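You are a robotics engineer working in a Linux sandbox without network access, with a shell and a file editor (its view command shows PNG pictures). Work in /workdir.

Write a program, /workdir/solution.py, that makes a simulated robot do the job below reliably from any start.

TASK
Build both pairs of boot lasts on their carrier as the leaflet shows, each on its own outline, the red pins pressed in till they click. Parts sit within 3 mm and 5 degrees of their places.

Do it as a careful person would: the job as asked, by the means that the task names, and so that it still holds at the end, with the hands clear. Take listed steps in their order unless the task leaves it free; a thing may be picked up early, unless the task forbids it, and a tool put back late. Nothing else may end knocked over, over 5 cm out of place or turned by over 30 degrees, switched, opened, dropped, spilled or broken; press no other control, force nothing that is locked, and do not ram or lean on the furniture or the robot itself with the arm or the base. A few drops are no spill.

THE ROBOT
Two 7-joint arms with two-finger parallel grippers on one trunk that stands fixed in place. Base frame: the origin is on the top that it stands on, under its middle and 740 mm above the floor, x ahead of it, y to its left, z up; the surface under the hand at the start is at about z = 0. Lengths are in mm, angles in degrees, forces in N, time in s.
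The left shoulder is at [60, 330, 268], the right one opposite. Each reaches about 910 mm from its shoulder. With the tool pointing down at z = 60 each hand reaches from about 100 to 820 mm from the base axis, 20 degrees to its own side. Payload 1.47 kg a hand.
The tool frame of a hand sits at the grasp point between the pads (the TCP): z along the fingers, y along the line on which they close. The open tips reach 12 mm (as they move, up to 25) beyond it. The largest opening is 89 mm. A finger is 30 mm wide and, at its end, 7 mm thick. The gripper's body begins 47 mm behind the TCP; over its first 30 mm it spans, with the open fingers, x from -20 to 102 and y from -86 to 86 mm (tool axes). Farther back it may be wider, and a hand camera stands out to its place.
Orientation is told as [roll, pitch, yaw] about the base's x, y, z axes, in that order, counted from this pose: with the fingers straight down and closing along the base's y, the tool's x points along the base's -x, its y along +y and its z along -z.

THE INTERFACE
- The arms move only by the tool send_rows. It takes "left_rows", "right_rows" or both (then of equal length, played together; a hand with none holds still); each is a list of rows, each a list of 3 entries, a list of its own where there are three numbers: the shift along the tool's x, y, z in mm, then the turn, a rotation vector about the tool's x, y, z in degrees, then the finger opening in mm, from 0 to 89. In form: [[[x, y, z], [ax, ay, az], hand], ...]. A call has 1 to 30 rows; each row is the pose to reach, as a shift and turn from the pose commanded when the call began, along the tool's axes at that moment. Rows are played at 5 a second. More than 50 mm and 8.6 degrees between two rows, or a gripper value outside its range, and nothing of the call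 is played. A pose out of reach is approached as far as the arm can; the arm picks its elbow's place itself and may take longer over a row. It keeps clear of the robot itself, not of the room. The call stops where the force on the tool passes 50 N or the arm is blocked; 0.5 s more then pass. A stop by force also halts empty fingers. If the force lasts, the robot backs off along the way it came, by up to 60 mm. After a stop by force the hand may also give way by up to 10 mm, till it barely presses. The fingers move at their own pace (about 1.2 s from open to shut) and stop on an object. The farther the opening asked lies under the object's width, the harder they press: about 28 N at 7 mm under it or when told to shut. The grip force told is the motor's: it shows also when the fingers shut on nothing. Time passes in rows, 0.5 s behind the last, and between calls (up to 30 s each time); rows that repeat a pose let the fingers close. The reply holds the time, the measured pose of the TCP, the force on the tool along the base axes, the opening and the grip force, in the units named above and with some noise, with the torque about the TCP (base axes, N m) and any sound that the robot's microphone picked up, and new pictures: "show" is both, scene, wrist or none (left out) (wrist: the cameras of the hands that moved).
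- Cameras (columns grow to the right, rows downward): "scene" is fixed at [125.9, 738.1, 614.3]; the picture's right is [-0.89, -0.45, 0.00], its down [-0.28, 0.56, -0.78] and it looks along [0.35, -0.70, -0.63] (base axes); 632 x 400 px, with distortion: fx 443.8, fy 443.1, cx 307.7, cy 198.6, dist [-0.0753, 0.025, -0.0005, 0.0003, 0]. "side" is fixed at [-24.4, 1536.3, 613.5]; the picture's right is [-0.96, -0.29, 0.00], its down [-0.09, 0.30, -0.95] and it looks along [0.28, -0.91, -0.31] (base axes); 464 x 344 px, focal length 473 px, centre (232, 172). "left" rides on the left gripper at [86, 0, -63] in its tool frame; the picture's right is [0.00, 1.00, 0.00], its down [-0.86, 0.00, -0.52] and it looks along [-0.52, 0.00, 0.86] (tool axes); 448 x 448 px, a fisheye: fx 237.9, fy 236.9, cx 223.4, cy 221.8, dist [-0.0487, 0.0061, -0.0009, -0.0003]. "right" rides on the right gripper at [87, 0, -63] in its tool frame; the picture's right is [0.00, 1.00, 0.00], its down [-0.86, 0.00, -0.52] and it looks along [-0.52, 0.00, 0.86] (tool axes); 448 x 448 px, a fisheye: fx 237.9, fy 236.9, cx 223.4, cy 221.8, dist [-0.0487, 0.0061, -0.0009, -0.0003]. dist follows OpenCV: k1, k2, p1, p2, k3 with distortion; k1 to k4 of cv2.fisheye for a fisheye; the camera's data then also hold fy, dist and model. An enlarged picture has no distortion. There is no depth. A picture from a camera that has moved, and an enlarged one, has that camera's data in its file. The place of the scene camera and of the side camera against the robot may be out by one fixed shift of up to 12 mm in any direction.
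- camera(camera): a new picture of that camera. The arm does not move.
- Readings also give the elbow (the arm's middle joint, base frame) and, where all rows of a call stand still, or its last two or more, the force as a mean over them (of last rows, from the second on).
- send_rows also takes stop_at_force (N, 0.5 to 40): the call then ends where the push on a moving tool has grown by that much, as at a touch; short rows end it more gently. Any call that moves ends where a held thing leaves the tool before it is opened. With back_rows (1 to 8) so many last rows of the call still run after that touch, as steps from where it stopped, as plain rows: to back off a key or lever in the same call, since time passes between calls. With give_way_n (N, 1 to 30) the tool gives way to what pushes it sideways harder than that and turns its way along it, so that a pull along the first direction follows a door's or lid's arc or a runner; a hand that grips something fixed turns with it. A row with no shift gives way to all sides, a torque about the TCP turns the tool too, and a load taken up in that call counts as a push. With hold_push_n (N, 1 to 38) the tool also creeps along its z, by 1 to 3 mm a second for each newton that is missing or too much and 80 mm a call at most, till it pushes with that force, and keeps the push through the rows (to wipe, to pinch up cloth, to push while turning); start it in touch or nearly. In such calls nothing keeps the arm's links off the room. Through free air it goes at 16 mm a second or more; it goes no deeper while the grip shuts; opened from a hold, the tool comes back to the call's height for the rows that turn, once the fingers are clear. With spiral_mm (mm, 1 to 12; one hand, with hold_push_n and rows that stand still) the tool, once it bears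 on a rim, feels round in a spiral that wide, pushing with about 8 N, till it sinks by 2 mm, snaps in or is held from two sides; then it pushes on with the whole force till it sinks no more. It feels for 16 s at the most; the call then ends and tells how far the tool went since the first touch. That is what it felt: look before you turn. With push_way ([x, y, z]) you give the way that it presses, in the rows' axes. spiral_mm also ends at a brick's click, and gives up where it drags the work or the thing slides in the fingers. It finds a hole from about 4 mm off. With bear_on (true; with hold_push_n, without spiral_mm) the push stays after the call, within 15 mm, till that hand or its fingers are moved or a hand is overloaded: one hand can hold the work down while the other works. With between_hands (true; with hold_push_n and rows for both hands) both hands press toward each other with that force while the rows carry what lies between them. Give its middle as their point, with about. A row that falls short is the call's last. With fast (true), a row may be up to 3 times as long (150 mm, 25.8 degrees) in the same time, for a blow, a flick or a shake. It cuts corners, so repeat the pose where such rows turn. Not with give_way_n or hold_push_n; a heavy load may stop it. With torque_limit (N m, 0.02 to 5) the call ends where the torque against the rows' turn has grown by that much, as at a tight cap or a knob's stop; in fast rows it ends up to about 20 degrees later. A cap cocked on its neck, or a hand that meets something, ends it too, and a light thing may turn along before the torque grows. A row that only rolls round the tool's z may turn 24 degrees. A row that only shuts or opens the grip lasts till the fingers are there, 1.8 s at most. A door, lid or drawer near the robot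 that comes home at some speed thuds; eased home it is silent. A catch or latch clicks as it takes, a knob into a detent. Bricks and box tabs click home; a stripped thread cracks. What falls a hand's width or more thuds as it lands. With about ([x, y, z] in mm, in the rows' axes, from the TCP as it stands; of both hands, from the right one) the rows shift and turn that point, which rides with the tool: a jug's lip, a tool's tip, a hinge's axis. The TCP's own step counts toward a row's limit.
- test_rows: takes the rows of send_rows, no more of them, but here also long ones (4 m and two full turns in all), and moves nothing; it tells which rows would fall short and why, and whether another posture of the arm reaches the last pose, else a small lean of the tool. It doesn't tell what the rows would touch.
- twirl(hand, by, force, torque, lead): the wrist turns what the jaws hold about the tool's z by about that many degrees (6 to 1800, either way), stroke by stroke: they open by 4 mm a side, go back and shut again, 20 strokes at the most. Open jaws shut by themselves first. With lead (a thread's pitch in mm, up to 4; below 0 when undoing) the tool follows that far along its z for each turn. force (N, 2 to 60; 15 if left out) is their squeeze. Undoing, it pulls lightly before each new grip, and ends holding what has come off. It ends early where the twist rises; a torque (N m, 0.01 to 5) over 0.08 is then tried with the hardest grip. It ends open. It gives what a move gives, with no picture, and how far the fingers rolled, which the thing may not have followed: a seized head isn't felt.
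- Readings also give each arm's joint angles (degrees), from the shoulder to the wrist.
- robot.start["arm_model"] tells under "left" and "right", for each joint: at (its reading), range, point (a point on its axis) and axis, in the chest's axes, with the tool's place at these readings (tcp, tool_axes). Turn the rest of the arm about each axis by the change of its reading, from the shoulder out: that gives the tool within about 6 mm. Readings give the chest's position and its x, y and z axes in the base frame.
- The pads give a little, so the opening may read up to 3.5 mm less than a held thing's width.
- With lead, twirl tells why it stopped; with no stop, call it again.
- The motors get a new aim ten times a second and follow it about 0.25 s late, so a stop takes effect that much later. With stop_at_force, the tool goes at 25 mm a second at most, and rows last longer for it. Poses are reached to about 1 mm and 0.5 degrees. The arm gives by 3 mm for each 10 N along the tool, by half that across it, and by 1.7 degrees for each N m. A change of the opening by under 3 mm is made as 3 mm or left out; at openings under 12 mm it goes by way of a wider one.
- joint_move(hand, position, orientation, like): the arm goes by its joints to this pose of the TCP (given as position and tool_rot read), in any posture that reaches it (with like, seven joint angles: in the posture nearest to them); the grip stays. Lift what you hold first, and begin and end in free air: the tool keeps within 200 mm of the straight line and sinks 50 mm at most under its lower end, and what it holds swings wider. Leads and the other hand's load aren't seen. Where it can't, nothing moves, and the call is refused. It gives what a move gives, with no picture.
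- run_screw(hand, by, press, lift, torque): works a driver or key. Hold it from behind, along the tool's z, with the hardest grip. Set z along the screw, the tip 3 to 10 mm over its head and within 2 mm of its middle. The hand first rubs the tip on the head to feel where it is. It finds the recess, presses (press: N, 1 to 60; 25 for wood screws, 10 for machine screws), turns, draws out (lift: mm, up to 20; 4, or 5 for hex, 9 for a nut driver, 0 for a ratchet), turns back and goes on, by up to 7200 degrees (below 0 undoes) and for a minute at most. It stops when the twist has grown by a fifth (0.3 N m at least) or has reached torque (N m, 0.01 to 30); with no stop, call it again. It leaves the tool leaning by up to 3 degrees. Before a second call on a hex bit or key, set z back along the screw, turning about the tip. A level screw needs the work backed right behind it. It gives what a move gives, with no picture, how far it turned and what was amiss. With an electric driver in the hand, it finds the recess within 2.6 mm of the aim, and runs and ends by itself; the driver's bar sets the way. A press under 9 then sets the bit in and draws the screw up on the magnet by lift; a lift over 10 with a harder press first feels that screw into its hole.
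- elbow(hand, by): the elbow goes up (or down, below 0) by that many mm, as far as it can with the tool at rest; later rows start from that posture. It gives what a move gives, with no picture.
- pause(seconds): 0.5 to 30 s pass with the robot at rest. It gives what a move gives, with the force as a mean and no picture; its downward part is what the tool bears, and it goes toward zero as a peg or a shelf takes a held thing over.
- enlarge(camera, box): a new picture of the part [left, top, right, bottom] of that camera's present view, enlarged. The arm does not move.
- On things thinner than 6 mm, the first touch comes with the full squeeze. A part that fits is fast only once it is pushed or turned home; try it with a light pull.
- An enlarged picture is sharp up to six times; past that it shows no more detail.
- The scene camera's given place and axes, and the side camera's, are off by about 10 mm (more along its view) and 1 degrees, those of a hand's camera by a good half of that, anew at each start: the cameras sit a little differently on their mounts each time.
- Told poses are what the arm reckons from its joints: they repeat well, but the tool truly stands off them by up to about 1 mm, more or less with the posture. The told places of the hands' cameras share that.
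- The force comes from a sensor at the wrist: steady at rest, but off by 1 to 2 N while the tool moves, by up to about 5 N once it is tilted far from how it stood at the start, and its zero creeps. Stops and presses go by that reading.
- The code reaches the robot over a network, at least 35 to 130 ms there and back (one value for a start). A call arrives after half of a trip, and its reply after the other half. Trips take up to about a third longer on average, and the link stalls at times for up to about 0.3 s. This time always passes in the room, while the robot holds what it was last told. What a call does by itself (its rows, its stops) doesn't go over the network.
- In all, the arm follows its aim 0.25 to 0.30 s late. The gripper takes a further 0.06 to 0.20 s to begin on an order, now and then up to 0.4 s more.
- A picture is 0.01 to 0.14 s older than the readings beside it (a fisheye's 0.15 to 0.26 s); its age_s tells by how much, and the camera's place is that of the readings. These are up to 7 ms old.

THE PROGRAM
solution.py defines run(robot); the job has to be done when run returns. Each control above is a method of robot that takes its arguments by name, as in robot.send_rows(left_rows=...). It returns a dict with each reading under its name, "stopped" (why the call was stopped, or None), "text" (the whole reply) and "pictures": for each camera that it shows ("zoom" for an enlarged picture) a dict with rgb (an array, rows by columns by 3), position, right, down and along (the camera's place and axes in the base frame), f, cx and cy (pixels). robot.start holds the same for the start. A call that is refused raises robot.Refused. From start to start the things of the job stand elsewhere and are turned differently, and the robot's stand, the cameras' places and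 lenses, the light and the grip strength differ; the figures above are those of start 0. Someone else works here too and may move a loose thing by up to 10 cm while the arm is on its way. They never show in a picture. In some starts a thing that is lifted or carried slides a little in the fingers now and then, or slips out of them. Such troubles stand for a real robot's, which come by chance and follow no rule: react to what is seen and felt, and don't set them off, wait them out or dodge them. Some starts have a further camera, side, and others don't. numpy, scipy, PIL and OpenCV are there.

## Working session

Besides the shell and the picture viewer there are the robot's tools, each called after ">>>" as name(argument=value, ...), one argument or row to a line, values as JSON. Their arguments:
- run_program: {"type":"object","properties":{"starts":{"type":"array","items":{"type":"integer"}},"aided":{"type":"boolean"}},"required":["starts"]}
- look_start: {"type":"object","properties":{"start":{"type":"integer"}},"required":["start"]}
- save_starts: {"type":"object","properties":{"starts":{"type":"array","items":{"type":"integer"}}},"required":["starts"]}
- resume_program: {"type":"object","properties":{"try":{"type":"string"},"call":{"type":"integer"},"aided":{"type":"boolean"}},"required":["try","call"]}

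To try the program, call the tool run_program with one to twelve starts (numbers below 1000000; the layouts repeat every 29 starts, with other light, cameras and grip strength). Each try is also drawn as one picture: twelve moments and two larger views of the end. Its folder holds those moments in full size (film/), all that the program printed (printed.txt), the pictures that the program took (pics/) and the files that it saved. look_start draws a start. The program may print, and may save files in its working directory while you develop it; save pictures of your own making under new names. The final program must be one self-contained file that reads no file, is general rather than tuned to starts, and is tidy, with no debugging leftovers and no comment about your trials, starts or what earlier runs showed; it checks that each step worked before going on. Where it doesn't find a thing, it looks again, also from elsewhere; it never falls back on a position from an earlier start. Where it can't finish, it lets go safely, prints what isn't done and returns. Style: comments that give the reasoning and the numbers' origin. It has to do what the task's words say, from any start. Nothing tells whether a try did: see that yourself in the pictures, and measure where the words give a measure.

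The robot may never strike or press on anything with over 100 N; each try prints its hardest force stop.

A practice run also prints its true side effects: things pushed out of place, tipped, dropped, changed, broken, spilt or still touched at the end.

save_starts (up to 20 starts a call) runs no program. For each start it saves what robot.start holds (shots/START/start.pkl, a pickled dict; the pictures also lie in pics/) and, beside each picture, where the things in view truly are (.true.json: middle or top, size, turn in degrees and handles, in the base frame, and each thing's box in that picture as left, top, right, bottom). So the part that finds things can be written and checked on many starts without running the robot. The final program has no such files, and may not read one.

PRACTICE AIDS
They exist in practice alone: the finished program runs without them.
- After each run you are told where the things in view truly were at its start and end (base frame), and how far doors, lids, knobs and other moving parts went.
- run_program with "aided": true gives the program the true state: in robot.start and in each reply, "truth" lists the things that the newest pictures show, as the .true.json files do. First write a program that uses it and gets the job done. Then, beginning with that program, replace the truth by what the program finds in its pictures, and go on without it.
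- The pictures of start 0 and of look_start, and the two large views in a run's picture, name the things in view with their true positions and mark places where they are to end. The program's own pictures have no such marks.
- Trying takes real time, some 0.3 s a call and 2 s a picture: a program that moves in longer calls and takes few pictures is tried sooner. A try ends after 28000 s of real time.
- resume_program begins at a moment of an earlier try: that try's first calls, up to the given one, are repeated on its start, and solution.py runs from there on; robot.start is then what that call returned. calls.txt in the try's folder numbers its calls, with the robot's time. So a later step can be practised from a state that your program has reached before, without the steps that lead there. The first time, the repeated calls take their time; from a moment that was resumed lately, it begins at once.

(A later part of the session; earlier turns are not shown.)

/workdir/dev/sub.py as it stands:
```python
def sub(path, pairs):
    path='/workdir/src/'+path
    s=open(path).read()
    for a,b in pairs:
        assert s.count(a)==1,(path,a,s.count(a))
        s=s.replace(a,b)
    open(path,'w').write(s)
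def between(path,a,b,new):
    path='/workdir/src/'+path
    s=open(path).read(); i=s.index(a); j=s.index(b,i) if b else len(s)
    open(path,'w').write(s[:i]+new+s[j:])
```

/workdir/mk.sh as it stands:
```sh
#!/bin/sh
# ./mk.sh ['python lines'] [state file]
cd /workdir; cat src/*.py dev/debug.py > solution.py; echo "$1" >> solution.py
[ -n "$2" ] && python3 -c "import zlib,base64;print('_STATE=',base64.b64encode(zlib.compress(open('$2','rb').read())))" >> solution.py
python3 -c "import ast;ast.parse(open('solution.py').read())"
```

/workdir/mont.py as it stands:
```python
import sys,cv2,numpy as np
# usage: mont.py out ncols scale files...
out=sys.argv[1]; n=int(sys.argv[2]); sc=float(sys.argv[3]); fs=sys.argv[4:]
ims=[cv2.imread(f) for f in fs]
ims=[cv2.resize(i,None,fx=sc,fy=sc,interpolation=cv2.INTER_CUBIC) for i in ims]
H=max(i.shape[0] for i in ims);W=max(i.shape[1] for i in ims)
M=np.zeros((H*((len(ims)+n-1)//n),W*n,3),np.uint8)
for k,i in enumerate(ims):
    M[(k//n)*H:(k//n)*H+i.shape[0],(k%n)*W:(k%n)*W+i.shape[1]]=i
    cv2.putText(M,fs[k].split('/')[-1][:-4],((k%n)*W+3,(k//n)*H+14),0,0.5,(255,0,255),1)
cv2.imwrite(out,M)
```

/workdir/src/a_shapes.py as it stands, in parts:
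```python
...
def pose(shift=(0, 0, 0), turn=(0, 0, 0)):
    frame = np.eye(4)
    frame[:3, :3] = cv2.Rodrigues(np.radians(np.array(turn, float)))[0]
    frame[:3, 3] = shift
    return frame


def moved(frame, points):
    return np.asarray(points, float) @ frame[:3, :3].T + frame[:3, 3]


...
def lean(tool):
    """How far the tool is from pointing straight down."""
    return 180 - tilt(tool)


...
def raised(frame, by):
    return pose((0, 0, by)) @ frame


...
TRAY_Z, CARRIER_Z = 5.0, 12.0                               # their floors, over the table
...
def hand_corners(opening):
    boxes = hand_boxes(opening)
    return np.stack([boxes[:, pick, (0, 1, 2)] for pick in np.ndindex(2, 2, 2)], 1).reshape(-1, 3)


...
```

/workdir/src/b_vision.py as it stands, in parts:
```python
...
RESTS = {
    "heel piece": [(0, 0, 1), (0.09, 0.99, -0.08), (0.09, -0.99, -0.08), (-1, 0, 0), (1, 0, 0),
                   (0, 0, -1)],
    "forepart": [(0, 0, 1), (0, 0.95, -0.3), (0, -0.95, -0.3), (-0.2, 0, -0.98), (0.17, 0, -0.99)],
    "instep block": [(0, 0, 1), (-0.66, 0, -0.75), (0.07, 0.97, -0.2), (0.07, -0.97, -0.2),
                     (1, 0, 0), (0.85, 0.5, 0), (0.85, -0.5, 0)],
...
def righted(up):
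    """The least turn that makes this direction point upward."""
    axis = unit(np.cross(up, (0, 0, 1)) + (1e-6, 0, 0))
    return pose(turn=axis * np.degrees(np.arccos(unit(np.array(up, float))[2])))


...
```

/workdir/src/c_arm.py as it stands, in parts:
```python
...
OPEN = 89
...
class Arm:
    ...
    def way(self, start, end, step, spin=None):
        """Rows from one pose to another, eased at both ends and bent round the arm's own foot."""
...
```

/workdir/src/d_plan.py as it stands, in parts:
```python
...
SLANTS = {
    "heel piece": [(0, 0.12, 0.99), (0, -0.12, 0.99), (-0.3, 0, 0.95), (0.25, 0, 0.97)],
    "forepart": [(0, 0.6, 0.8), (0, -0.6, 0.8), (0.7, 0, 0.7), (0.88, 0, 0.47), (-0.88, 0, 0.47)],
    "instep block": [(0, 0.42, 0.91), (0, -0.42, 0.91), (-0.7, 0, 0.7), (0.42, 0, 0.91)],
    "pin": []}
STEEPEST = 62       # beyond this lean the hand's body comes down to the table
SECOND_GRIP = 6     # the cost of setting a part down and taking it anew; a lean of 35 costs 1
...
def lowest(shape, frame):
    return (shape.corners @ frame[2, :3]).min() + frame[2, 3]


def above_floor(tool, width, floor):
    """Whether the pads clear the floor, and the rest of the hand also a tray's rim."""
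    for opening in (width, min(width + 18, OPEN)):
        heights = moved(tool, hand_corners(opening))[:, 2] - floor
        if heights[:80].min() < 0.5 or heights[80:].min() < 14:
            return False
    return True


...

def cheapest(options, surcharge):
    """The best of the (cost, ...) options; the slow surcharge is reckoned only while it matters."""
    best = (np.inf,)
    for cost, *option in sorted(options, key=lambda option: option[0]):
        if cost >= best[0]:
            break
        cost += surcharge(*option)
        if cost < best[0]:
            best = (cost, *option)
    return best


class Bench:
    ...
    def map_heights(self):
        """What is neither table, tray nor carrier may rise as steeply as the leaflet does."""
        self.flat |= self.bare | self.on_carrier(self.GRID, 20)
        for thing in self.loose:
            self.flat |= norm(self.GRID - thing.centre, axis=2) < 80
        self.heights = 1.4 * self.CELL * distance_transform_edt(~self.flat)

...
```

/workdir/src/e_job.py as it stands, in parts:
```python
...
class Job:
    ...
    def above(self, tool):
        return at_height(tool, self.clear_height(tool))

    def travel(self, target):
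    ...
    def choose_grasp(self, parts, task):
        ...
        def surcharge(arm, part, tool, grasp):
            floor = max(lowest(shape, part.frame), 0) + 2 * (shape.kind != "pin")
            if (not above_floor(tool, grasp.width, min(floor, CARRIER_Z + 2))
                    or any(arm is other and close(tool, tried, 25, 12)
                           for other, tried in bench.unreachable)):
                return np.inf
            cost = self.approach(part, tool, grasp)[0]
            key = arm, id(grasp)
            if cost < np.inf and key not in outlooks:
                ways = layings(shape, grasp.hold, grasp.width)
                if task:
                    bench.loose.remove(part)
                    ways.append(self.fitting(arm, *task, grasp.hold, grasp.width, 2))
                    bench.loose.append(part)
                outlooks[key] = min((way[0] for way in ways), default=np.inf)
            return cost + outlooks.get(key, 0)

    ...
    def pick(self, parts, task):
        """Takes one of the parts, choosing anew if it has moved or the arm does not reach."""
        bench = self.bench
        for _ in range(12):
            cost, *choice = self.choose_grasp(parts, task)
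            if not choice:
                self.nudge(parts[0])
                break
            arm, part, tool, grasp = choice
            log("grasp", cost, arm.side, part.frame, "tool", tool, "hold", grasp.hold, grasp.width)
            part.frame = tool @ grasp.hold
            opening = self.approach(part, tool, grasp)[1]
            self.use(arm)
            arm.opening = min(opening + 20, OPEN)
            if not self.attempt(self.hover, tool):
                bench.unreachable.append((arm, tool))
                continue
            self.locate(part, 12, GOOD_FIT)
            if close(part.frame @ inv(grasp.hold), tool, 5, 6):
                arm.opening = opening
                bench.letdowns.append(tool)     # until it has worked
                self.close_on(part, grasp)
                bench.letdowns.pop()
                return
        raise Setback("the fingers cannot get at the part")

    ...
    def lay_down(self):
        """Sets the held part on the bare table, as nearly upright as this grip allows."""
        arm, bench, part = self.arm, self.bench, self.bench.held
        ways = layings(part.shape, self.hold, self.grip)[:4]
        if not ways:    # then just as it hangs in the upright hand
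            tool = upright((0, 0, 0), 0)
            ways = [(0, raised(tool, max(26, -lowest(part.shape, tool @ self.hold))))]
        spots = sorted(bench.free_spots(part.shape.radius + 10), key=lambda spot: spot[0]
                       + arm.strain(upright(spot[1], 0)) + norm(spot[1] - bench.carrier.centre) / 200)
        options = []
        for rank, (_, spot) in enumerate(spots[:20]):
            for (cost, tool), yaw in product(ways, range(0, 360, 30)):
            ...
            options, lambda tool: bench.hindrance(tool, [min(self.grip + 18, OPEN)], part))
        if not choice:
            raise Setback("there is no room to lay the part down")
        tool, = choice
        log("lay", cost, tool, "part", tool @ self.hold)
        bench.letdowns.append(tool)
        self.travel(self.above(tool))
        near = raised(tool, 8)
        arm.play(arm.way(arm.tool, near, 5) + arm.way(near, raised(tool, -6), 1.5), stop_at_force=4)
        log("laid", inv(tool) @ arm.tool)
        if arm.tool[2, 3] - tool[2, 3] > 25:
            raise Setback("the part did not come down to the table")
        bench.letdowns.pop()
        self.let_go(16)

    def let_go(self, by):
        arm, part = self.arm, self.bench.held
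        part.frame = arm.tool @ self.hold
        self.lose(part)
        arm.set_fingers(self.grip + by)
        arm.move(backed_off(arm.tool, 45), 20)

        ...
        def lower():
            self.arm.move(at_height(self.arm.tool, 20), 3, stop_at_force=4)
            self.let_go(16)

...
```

```bash
cd /workdir && grep -v "   J \|   fit" runs/036_start4/log.txt | grep -v " hold \[.*\] [0-9.]* 0\.[0-9]*$" | cut -c1-200 | head -90
```

```text
  2 1000.5 ===== ('instep block', 1) yellow instep block 1
  8 1016.5 spot yellow 0 [ 457.9 -352.3   35. ] ('yellow instep block', 1.0) [ 461.  -351.5   63.9]r[178.8  39.7   4.4]
  9 1016.5 spot red 0 [ 437.  -322.9   35. ] ('red pin', 1.0) [ 440.8 -327.1    1.5]r[-4.8 -1.2 13.8]
  9 1016.5 nudge right [ 413.1 -326.    37.1]r[180.   0.  30.] [ 17.5 -30.3   0. ]
 15 1034.8 SETBACK build the fingers cannot get at the part
 15 1034.8 ===== ('instep block', 1) yellow instep block 2
 20 1040.2 spot yellow 0 [ 476.7 -364.8   35. ] ('yellow instep block', 1.0) [ 477.7 -362.7   64.1]r[179.1  39.7  18.9]
 20 1040.2 grasp 93.52 right [ 477.7 -362.7   64.1]r[179.1  39.7  18.9] tool [ 475.4 -363.8   40.7]r[179.3   2.2  19.5] hold [  1.6   0.  -23.5]r[  0.  -37.5   0. ] 45.89
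 26 1051.9 gripped 45.89 45.60
 28 1054.1 lay 42.09 [ 476.2 -180.9   35.2]r[179.9   4.1  29.1] part [ 478.3 -179.4   58.1]r[180.   41.3  30. ]
 30 1063.7    STOP stopped in row 30 (right hand): the force on the tool changed by as much as was asked; the
 30 1063.7 laid [ 0.2  0.5 -0.2]r[ 0.2 -0.2 -0.3]
 32 1067.3 ===== ('instep block', 1) yellow instep block 3
 37 1072.8 spot yellow 0 [ 477.5 -185.8   35. ] ('yellow instep block', 1.0) [ 476.5 -180.5   59.2]r[178.8  39.7  29.5]
 38 1072.8 spot red 0 [ 689.  -203.5   35. ] None None
 39 1072.8 spot red 0 [ 699.9 -181.2   35. ] None None
 40 1072.8 spot red 0 [ 712.1 -156.8   35. ] None None
 40 1072.8 grasp 92.86 right [ 476.5 -180.5   59.2]r[178.8  39.7  29.5] tool [ 468.4 -185.8   28.7]r[179.1   2.2  30.3] hold [  8.5   0.  -30.9]r[  0.  -37.5   0. ] 45.18
 46 1086.1 gripped 45.18 44.80
 48 1088.4 lay 42.10 [ 469.5 -185.    27.9]r[180.    4.6  30.1] part [ 478.3 -179.4   58.1]r[180.   41.3  30. ]
 50 1096.4    STOP stopped in row 30 (right hand): the force on the tool changed by as much as was asked; the
 50 1096.4 laid [ 1.  -0.7 -0.4]r[ 0.1 -0.   0.3]
 52 1100.1 ===== ('instep block', 1) yellow instep block 4
 57 1105.5 spot yellow 0 [ 477.9 -184.2   35. ] ('yellow instep block', 1.0) [ 477.1 -179.3   59.6]r[178.8  39.8  28.8]
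 58 1105.5 spot red 0 [ 688.6 -204.9   35. ] None None
 59 1105.5 spot red 0 [ 699.7 -183.2   35. ] None None
 60 1105.5 spot red 0 [ 711.7 -159.2   35. ] None None
 60 1105.5 grasp 92.86 right [ 477.1 -179.3   59.6]r[178.8  39.8  28.8] tool [ 468.9 -184.5   29.1]r[179.1   2.3  29.5] hold [  8.5   0.  -30.9]r[  0.  -37.5   0. ] 45.18
 66 1119.2 gripped 45.18 44.80
 68 1121.4 lay 42.10 [ 469.8 -185.    28.3]r[179.7   4.6  30.8] part [ 478.3 -179.4   58.1]r[180.   41.3  30. ]
 70 1129.5    STOP stopped in row 30 (right hand): the force on the tool changed by as much as was asked; the
 70 1129.5 laid [ 0.8  0.1 -0.6]r[ 0.2 -0.1  0.1]
 72 1133.2 ===== ('instep block', 2) blue instep block 1
 72 1133.2 grasp 50.52 right [ 361.8 -280.7  -24.5]r[-0.1 -0.   2.9] tool [ 384.7 -279.5   38.5]r[179.9  -0.    2.9] hold [-23.  -0.  63.]r[-180.    0.    0.] 43.76
 78 1144.6 gripped 43.76 44.00
 85 1158.3 in [-0.3  0.3 35.2]r[ 0.4 -0.1 -0.3] [-0.9  1.3 -0.2]
 86 1163.4    STOP stopped in row 22 (right hand): the force on the tool changed by as much as was asked; the
 86 1163.4 sunk [-0.4 -0.5  0.3]r[-0.3 -0.2  0.2] [-0.7  2.3  1. ]
 91 1169.3 seated 0.95 [-1.  -0.4  0.4]r[-0.1  0.5  0.3] 0
 91 1169.3 ===== ('instep block', 3) blue instep block 1
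 91 1169.3 grasp 50.63 left [364.9 273.1 -24.9]r[ 0.  -0.2  3.5] tool [387.6 274.4  38.2]r[-180.    -0.2    3.5] hold [-23.  -0.  63.]r[-180.    0.    0.] 43.76
100 1189.5 gripped 43.76 43.70
107 1203.0 in [-0.6 -0.2 36.1]r[ 0.3 -0.1 -0. ] [-0.5  0.1  0. ]
108 1207.8    STOP stopped in row 20 (left hand): the force on the tool changed by as much as was asked; the 
108 1207.8 sunk [0.  0.1 0.6]r[-0.4 -0.1 -0.1] [-0.2  0.5  0.4]
113 1213.8 seated 0.97 [-0.5  0.1  0.9]r[0.4 0.3 0.1] 0
113 1213.8 ===== ('instep block', 1) yellow instep block 5
119 1225.2 spot yellow 0 [ 477.9 -185.1   35. ] ('yellow instep block', 1.0) [ 477.1 -179.7   59.2]r[178.9  39.8  29.1]
120 1225.2 spot red 0 [ 679.  -222.3   35. ] None None
121 1225.2 spot red 0 [ 689.1 -202.4   35. ] None None
122 1225.2 spot red 0 [ 699.7 -180.3   35. ] None None
123 1225.2 spot red 0 [ 711.6 -156.2   35. ] None None
123 1225.2 grasp 92.86 right [ 477.1 -179.7   59.2]r[178.9  39.8  29.1] tool [ 468.9 -184.9   28.6]r[179.1   2.3  29.7] hold [  8.5   0.  -30.9]r[  0.  -37.5   0. ] 45.18
129 1238.9 gripped 45.18 44.80
131 1241.1 lay 42.10 [ 469.6 -185.1   28.3]r[-179.9    4.6   30.3] part [ 478.3 -179.4   58.1]r[180.   41.3  30. ]
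133 1249.5    STOP stopped in row 30 (right hand): the force on the tool changed by as much as was asked; the
133 1249.5 laid [ 1.   0.4 -0.3]r[-0.2  0.1 -0.1]
135 1253.0 ===== ('instep block', 1) yellow instep block 6
140 1258.4 spot yellow 0 [ 478.9 -185.3   35. ] ('yellow instep block', 1.0) [ 478.3 -179.7   59.5]r[178.8  39.8  29.1]
141 1258.4 spot red 0 [ 689.3 -202.7   35. ] None None
142 1258.4 spot red 0 [ 699.7 -180.3   35. ] None None
143 1258.4 spot red 0 [ 712.  -155.7   35. ] None None
143 1258.4 grasp 92.86 right [ 478.3 -179.7   59.5]r[178.8  39.8  29.1] tool [ 470.1 -185.    29. ]r[179.1   2.3  29.9] hold [  8.5   0.  -30.9]r[  0.  -37.5   0. ] 45.18
149 1271.9 gripped 45.18 45.10
151 1274.2 lay 42.10 [ 470.  -184.4   28.4]r[180.    4.6  29.2] part [ 478.3 -179.4   58.1]r[180.   41.3  30. ]
153 1282.5    STOP stopped in row 30 (right hand): the force on the tool changed by as much as was asked; the
153 1282.5 laid [ 0.9 -0.3 -0.6]r[ 0.2  0.2 -0.1]
155 1286.2 ===== ('instep block', 1) yellow instep block 7
160 1291.5 spot yellow 0 [ 478.3 -184.4   35. ] ('yellow instep block', 1.0) [ 477.5 -179.2   59.2]r[178.9  39.8  29. ]
161 1291.5 spot red 0 [ 678.8 -223.7   35. ] None None
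162 1291.5 spot red 0 [ 688.8 -204.2   35. ] None None
163 1291.5 spot red 0 [ 699.5 -182.2   35. ] None None
164 1291.5 spot red 0 [ 711.7 -158.1   35. ] None None
164 1291.5 grasp 63.05 right [ 477.5 -179.2   59.2]r[178.9  39.8  29. ] tool [ 462.4 -188.2   32.7]r[-179.    35.1 -149.7] hold [-29.7  -0.  -11.5]r[  0. -75. 180.] 44.25
170 1309.3 gripped 44.25 44.00
172 1311.6 lay 42.94 [ 458.4 -186.7   32.8]r[179.9  33.7 -58.1] part [ 449.4 -171.7   58.1]r[180.   41.3 120. ]
174 1323.0    STOP stopped in row 30 (right hand): the force on the tool changed by as much as was asked; the
174 1323.0 laid [-0.5 -0.5 -0.1]r[-0.3 -0.  -0.3]
176 1326.6 ===== ('instep block', 1) yellow instep block 8
181 1333.0 spot yellow 0 [ 469.  -187.4   35. ] ('yellow instep block', 1.0) [ 449.6 -173.6   60.3]r[178.8  39.7 119.9]
182 1333.0 spot red 0 [ 678.9 -223.8   35. ] None None
183 1333.0 spot red 0 [ 689.  -203.9   35. ] None None
184 1333.0 spot red 0 [ 700.1 -181.9   35. ] None None
185 1333.0 spot red 0 [ 712.1 -157.6   35. ] None None
185 1333.0 grasp 92.91 right [ 449.6 -173.6   60.3]r[178.8  39.7 119.9] tool [ 455.8 -183.1   29.7]r[179.   -5.2 120.8] hold [ 14.1   0.  -29.4]r[  0. -45.   0.] 45.18
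191 1349.2 gripped 45.18 44.80
193 1351.4 lay 42.11 [ 469.4 -190.    27.9]r[-179.9   -2.9   -1.2] part [ 481.1 -190.    58.1]r[180.   41.3  -0. ]
195 1363.4    STOP stopped in row 30 (right hand): the force on the tool changed by as much as was asked; the
195 1363.4 laid [ 0.4  1.  -0.4]r[ 0.2  0.1 -0.1]
197 1367.1 ===== ('instep block', 1) yellow instep block 9
```

```bash
cd /workdir && awk '$1>=197' runs/036_start4/log.txt | grep -v "   J \|   fit\|spot red" | cut -c1-200 | head -60; cat dev/t6.py
```

```text
197 1367.1 ===== ('instep block', 1) yellow instep block 9
202 1372.5 spot yellow 0 [ 481.2 -190.5   35. ] ('yellow instep block', 1.0) [ 480.5 -189.7   59.3]r[178.8  39.8  -0.7]
206 1372.5 grasp 92.86 right [ 480.5 -189.7   59.3]r[178.8  39.8  -0.7] tool [ 470.8 -190.2   28.8]r[179.1   2.3   0. ] hold [  8.5   0.  -30.9]r[  0.  -37.5   0. ] 45.18
212 1386.1 gripped 45.18 44.80
214 1388.4 hold [ 7.7  0.2 30.6]r[-179.8   36.8    0.5] 44.80 0.98
214 1388.4 lay 42.11 [ 469.7 -184.7   28.2]r[179.8   4.6  29.6] part [ 478.3 -179.4   58.1]r[180.   41.3  30. ]
216 1397.8    STOP stopped in row 30 (right hand): the force on the tool changed by as much as was asked; the
216 1397.8 laid [ 0.1  0.1 -0.4]r[-0.  -0.  -0.1]
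218 1401.5 ===== ('instep block', 1) yellow instep block 10
223 1406.9 spot yellow 0 [ 477.6 -185.4   35. ] ('yellow instep block', 1.0) [ 476.7 -180.2   59.2]r[178.9  39.7  29.2]
226 1406.9 grasp 92.86 right [ 476.7 -180.2   59.2]r[178.9  39.7  29.2] tool [ 468.5 -185.4   28.7]r[179.2   2.2  29.8] hold [  8.5   0.  -30.9]r[  0.  -37.5   0. ] 45.18
232 1420.5 gripped 45.18 44.80
234 1422.7 hold [ 7.7  0.2 30.3]r[-179.9   36.7    0.6] 44.80 0.98
234 1422.7 lay 42.10 [ 469.6 -184.7   28.5]r[179.9   4.7  29.5] part [ 478.3 -179.4   58.1]r[180.   41.3  30. ]
236 1431.0    STOP stopped in row 30 (right hand): the force on the tool changed by as much as was asked; the
236 1431.0 laid [ 0.9  0.2 -0.3]r[ 0.1  0.1 -0.1]
238 1434.7 ===== ('instep block', 1) yellow instep block 11
243 1440.1 spot yellow 0 [ 478.8 -184.7   35. ] ('yellow instep block', 1.0) [ 478.1 -179.6   59.5]r[178.9  39.8  29.1]
246 1440.1 grasp 63.05 right [ 478.1 -179.6   59.5]r[178.9  39.8  29.1] tool [ 463.  -188.7   33. ]r[-179.    35.2 -149.6] hold [-29.7  -0.  -11.5]r[  0. -75. 180.] 44.25
252 1457.7 gripped 44.25 44.00
254 1459.9 hold [-28.7   0.1  10.9]r[178.7  75.  178.7] 44.00 0.90
254 1459.9 lay 10.59 [ 618.3 -327.6   28.4]r[179.6 -60.  -29.9] part [ 597.7 -315.6    9. ]r[  0.  45. -30.]
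257 1472.4    STOP stopped in row 15 (right hand): the force on the tool changed by as much as was asked; the
257 1472.4 laid [ 36.8   0.6 -21.1]r[ 0.2 -0.1 -0.1]
257 1472.4 SETBACK build the part did not come down to the table
257 1472.4 lay 10.27 [ 472.6 -211.6   28.4]r[179.6 -60.  120.1] part [ 484.4 -232.3    9. ]r[  0.  45. 120.]
259 1487.7    STOP stopped in row 30 (right hand): the force on the tool changed by as much as was asked; the
259 1487.7 laid [ 0.8 -0.4  0.2]r[0.1 0.3 0.1]
261 1491.6 ===== ('instep block', 1) yellow instep block 12
263 1499.3    TEXT right hand out of reach, approached as far as the arm can: row 2 (row 2: joint 6, 7 at its end (1 is at the shoulder); short by 5.0 mm and 3.0 degrees)
264 1502.8    TEXT right hand out of reach, approached as far as the arm can: row 14 (row 14: joint 5, 6 at its end (1 is at the shoulder); short by 2.0 mm and 3.0 degrees)
272 1514.1 spot yellow 0 [ 477.1 -192.6   35. ] ('yellow instep block', 1.0) [ 474.8 -209.1  -28.9]r[  0.1  -0.  125.5]
276 1514.1 grasp 50.56 right [ 474.8 -209.1  -28.9]r[  0.1  -0.  125.5] tool [ 461.5 -190.3   34.1]r[-179.9   -0.   125.5] hold [-23.  -0.  63.]r[-180.    0.    0.] 40.73
282 1529.0 gripped 40.73 40.90
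284 1532.5 hold [-22.   -0.2 -63.5]r[-0.4 -0.4  0.4] 40.90 0.86
287 1534.9 hold [-22.   -0.2 -63.5]r[-0.4 -0.4  0.4] 40.90 0.89
289 1540.2 hold [-21.9  -0.3 -63.6]r[-0.4 -0.5  0.5] 40.90 0.89
289 1540.2 in [-0.8 -0.9 35.5]r[0.  0.1 0. ] [-2.1  2.3  0.2]
290 1545.4    STOP stopped in row 22 (right hand): the force on the tool changed by as much as was asked; the
290 1545.4 sunk [0.1 0.2 0.1]r[ 0.3 -0.3 -0.5] [-1.5  1.8  0.7]
295 1551.3 seated 0.95 [-0.5 -0.3  0.1]r[-0.2  0.2  0. ] 0
295 1551.3 ===== ('pin', 0) red pin 1
from lib import *
for sh in SH['yellow'][:3]+SH['blue'][:3]+SH['red']:
    G=grasps_on(sh)
    for up in RESTS[sh.kind]:
        f=righted(up)@pose(-sh.centre); f=raised(f,5-lowest(sh,f))
        best=(np.inf,)
        for fr in alike(sh,f):
          for g in G:
            t=fr@inv(g.hold)
            if lean(t)<STEEPEST and abs(t[2,1])<.7 and above_floor(t,g.width,5+2*(sh.kind!='pin')):
                c=g.cost+lean_cost(t)+4*t[2,1]**2
                if c>best[0]: continue
                w=[(a,lean(b),(b@g.hold)[2,:3]) for a,b in layings(sh,g.hold,g.width)]
                if lean(inv(g.hold))<46: w.append((lean_cost(inv(g.hold)),lean(inv(g.hold)),'direct'))
                for a,l,u in w:
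                    if c+a<best[0]: best=(round(c+a,1),round(lean(t)),round(l),u,round(g.width))
        print(sh.name,up,best)
```

```bash
cd /workdir && grep -n "^25[5-9]" runs/036_start4/log.txt | cut -c1-260; ls runs/036_start4/o24* runs/036_start4/o27*; python3 mont.py /tmp/m.png 2 1.3 runs/036_start4/o242*carr*.jpg runs/036_start4/o271*carr*
```

```text
211:255 1466.8    J right [9.9, 11.4, 2.3, 128.8, -85.3, 39.6, 124.4] [603.2, -312.7, 142.2] [0.5, 50.9, 138.5]
212:257 1472.4    STOP stopped in row 15 (right hand): the force on the tool changed by as much as was asked; the
213:257 1472.4 laid [ 36.8   0.6 -21.1]r[ 0.2 -0.1 -0.1]
214:257 1472.4 SETBACK build the part did not come down to the table
215:257 1472.4 lay 10.27 [ 472.6 -211.6   28.4]r[179.6 -60.  120.1] part [ 484.4 -232.3    9. ]r[  0.  45. 120.]
216:258 1481.0    J right [-23.4, 61.6, 29.2, 73.8, -156.4, -84.1, 49.7] [472.8, -211.8, 130.5] [0.5, 59.8, -59.8]
217:259 1487.7    STOP stopped in row 30 (right hand): the force on the tool changed by as much as was asked; the
218:259 1487.7 laid [ 0.8 -0.4  0.2]r[0.1 0.3 0.1]
runs/036_start4/o242_91_carr_1.00.jpg
runs/036_start4/o243_92_rec.jpg
runs/036_start4/o244_93_rec.jpg
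runs/036_start4/o245_94_rec.jpg
runs/036_start4/o246_95_rec.jpg
runs/036_start4/o249_96_inst_0.99.jpg
runs/036_start4/o271_99_carr_1.00.jpg
runs/036_start4/o272_100_rec.jpg
runs/036_start4/o273_101_rec.jpg
runs/036_start4/o274_102_rec.jpg
runs/036_start4/o275_103_rec.jpg
runs/036_start4/o276_104_rec.jpg
runs/036_start4/o279_105_inst_0.97.jpg
```

View /tmp/m.png

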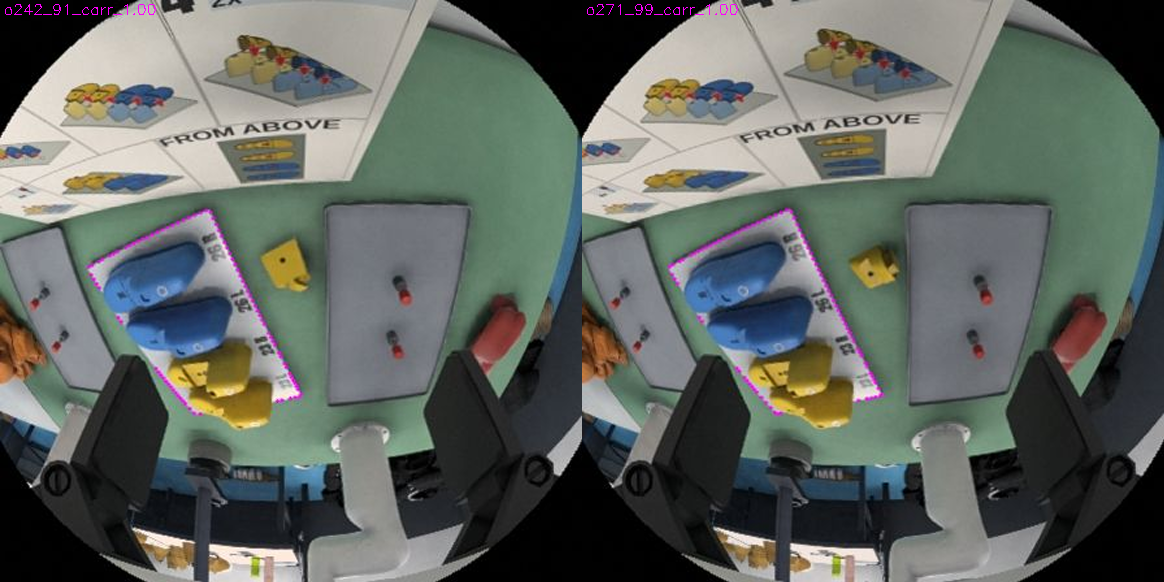

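```bash
cd /workdir/dev && cat > e1.py <<'EOF'
from sub import *
between('d_plan.py','def above_floor(','def cheapest(','''def headroom(tool, width, floor):
    """By how much the pads clear the floor, and the rest of the hand also a tray's rim."""
    heights = np.array([moved(tool, hand_corners(opening))[:, 2] - floor
                        for opening in (width, min(width + 18, OPEN))])
    return min(heights[:, :80].min() - 0.5, heights[:, 80:].min() - 14)     # 80 are the fingers'


def lean_cost(tool):
    return (lean(tool) / 35) ** 2


def layings(shape, hold, width, slack):
    """(Cost, tool pose) of the ways to set the held part down on the table, at the origin.

    slack: how far over the table it may be let go, where the hand cannot come lower.
    """
    ways = []
    for up in RESTS[shape.kind] + SLANTS[shape.kind]:
        if shape.kind == "pin" and up[2] == 1 or hold[2, :3] @ up > -0.2:
            continue
        frame = righted(up) @ pose(-shape.centre)
        tool = raised(frame, -lowest(shape, frame)) @ inv(hold)
        if up in SLANTS[shape.kind]:
            still_to_do = SECOND_GRIP + 3 * (1.1 - up[2])
        else:       # one more grip from upright, two from a side, three from upside down
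            still_to_do = SECOND_GRIP * (1 if up[2] == 1 else 4 if up[2] > -0.5 else 7)
        gap = max(-headroom(tool, width, 0), 0)
        if gap < slack:
            ways.append((still_to_do + lean_cost(tool) + gap / 3, raised(tool, gap)))
    return sorted(ways, key=lambda way: way[0])


''')
sub('d_plan.py',[('''        """What is neither table, tray nor carrier may rise as steeply as the leaflet does."""
''','''        """What is neither table, tray nor carrier may rise as steeply as the leaflet does:
        by 1.4 mm a mm from its front edge, and almost at once from its sides."""
'''),("1.4 * self.CELL * distance_transform_edt(~self.flat)","self.CELL * distance_transform_edt(~self.flat, sampling=(1.4, 5))"),
("STEEPEST = 62       # beyond this lean the hand's body comes down to the table","STEEPEST = 62       # beyond this lean the hand's body meets the table before the fingers do")])
sub('e_job.py',[("if (not above_floor(tool, grasp.width, min(floor, CARRIER_Z + 2))","if (headroom(tool, grasp.width, min(floor, CARRIER_Z + 2)) < 0"),
("layings(shape, grasp.hold, grasp.width)","layings(shape, grasp.hold, grasp.width, 18)"),
("        ways = layings(part.shape, self.hold, self.grip)[:4]","        # More slack than the plan had, as the part never lies in the fingers just as planned.\n        ways = layings(part.shape, self.hold, self.grip, 28)[:4]"),
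('''        bench.letdowns.append(tool)
        self.travel(self.above(tool))''','''        bench.letdowns.append(tool)     # should it come to that again, then in another way
        self.travel(self.above(tool))'''),
("arm.way(near, raised(tool, -6), 1.5), stop_at_force=4)","arm.way(near, raised(tool, -9), 1.5), stop_at_force=4)"),
('''        bench.letdowns.pop()
        self.let_go(16)''','''        self.let_go(16)''')])
EOF
python3 e1.py; sed -i 's/above_floor(t,g.width,5+2\*(sh.kind!=.pin.))/headroom(t,g.width,5+2*(sh.kind!="pin"))>0/; s/layings(sh,g.hold,g.width)/layings(sh,g.hold,g.width,18)/' t6.py; grep -n above_floor ../src/*.py; python3 t6.py
```

```text
yellow heel piece (0, 0, 1) (np.float64(0.0), 0, 0, 'direct', 39)
yellow heel piece (0.09, 0.99, -0.08) (np.float64(11.8), 28, 61, array([-0.  ,  0.12,  0.99]), 54)
yellow heel piece (0.09, -0.99, -0.08) (np.float64(11.8), 28, 61, array([-0.  , -0.12,  0.99]), 54)
yellow heel piece (-1, 0, 0) (np.float64(4.8), 45, 45, 'direct', 37)
yellow heel piece (1, 0, 0) (np.float64(3.5), 45, 45, 'direct', 38)
yellow heel piece (0, 0, -1) (np.float64(27.5), 38, 53, array([1., 0., 0.]), 39)
yellow instep block (0, 0, 1) (np.float64(0.3), 0, 0, 'direct', 41)
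yellow instep block (-0.66, 0, -0.75) (np.float64(12.8), 34, 60, array([-0.71,  0.  ,  0.71]), 44)
yellow instep block (0.07, 0.97, -0.2) (np.float64(6.6), 57, 45, 'direct', 51)
yellow instep block (0.07, -0.97, -0.2) (np.float64(6.6), 57, 45, 'direct', 51)
yellow instep block (1, 0, 0) (np.float64(3.5), 45, 45, 'direct', 43)
yellow instep block (0.85, 0.5, 0) (np.float64(12.1), 34, 50, array([0.42, 0.  , 0.91]), 46)
yellow instep block (0.85, -0.5, 0) (np.float64(12.1), 34, 50, array([0.42, 0.  , 0.91]), 46)
yellow left forepart (0, 0, 1) (np.float64(0.0), 0, 0, 'direct', 51)
yellow left forepart (0, 0.95, -0.3) (np.float64(10.9), 18, 53, array([0. , 0.6, 0.8]), 30)
yellow left forepart (0, -0.95, -0.3) (np.float64(11.6), 18, 53, array([ 0. , -0.6,  0.8]), 39)
yellow left forepart (-0.2, 0, -0.98) (np.float64(13.4), 56, 51, array([-0.88,  0.  ,  0.47]), 51)
yellow left forepart (0.17, 0, -0.99) (np.float64(14.1), 35, 73, array([0.88, 0.  , 0.47]), 54)
blue heel piece (0, 0, 1) (np.float64(0.0), 0, 0, 'direct', 42)
blue heel piece (0.09, 0.99, -0.08) (np.float64(5.2), 50, 45, 'direct', 60)
blue heel piece (0.09, -0.99, -0.08) (np.float64(5.2), 50, 45, 'direct', 60)
blue heel piece (-1, 0, 0) (np.float64(4.8), 45, 45, 'direct', 39)
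blue heel piece (1, 0, 0) (np.float64(3.5), 45, 45, 'direct', 41)
blue heel piece (0, 0, -1) (np.float64(27.5), 38, 53, array([1., 0., 0.]), 42)
blue instep block (0, 0, 1) (np.float64(0.0), 0, 0, 'direct', 48)
blue instep block (-0.66, 0, -0.75) (np.float64(12.8), 34, 60, array([-0.71,  0.  ,  0.71]), 48)
blue instep block (0.07, 0.97, -0.2) (np.float64(6.6), 57, 45, 'direct', 51)
blue instep block (0.07, -0.97, -0.2) (np.float64(6.6), 57, 45, 'direct', 51)
blue instep block (1, 0, 0) (np.float64(3.5), 45, 45, 'direct', 47)
blue instep block (0.85, 0.5, 0) (np.float64(12.1), 34, 50, array([0.42, 0.  , 0.91]), 49)
blue instep block (0.85, -0.5, 0) (np.float64(12.1), 34, 50, array([0.42, 0.  , 0.91]), 49)
blue left forepart (0, 0, 1) (np.float64(0.0), 0, 0, 'direct', 55)
blue left forepart (0, 0.95, -0.3) (np.float64(10.9), 18, 53, array([0. , 0.6, 0.8]), 30)
blue left forepart (0, -0.95, -0.3) (np.float64(11.3), 18, 53, array([ 0. , -0.6,  0.8]), 30)
blue left forepart (-0.2, 0, -0.98) (np.float64(13.4), 56, 51, array([-0.88,  0.  ,  0.47]), 55)
blue left forepart (0.17, 0, -0.99) (np.float64(14.1), 35, 73, array([0.88, 0.  , 0.47]), 58)
red pin (0, 0, 1) (np.float64(0.0), 0, 0, 'direct', 14)
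red pin (0.99, 0, 0.13) (np.float64(3.5), 38, 45, 'direct', 14)
red pin (0, 0, -1) (np.float64(35.1), 60, 37, array([0.99, 0.  , 0.13]), 14)
```

```bash
cd /workdir && ./mk.sh && python3 -c "
import random; random.seed(1)
print([l+29*random.randint(3,60) for l in [10,11,14,15,16,17,18,19,20,21,22,23,25,26,27,28]])"
```

```text
[329, 1142, 1667, 1581, 1495, 220, 569, 309, 1006, 1500, 921, 980, 1301, 809, 1564, 492]
```

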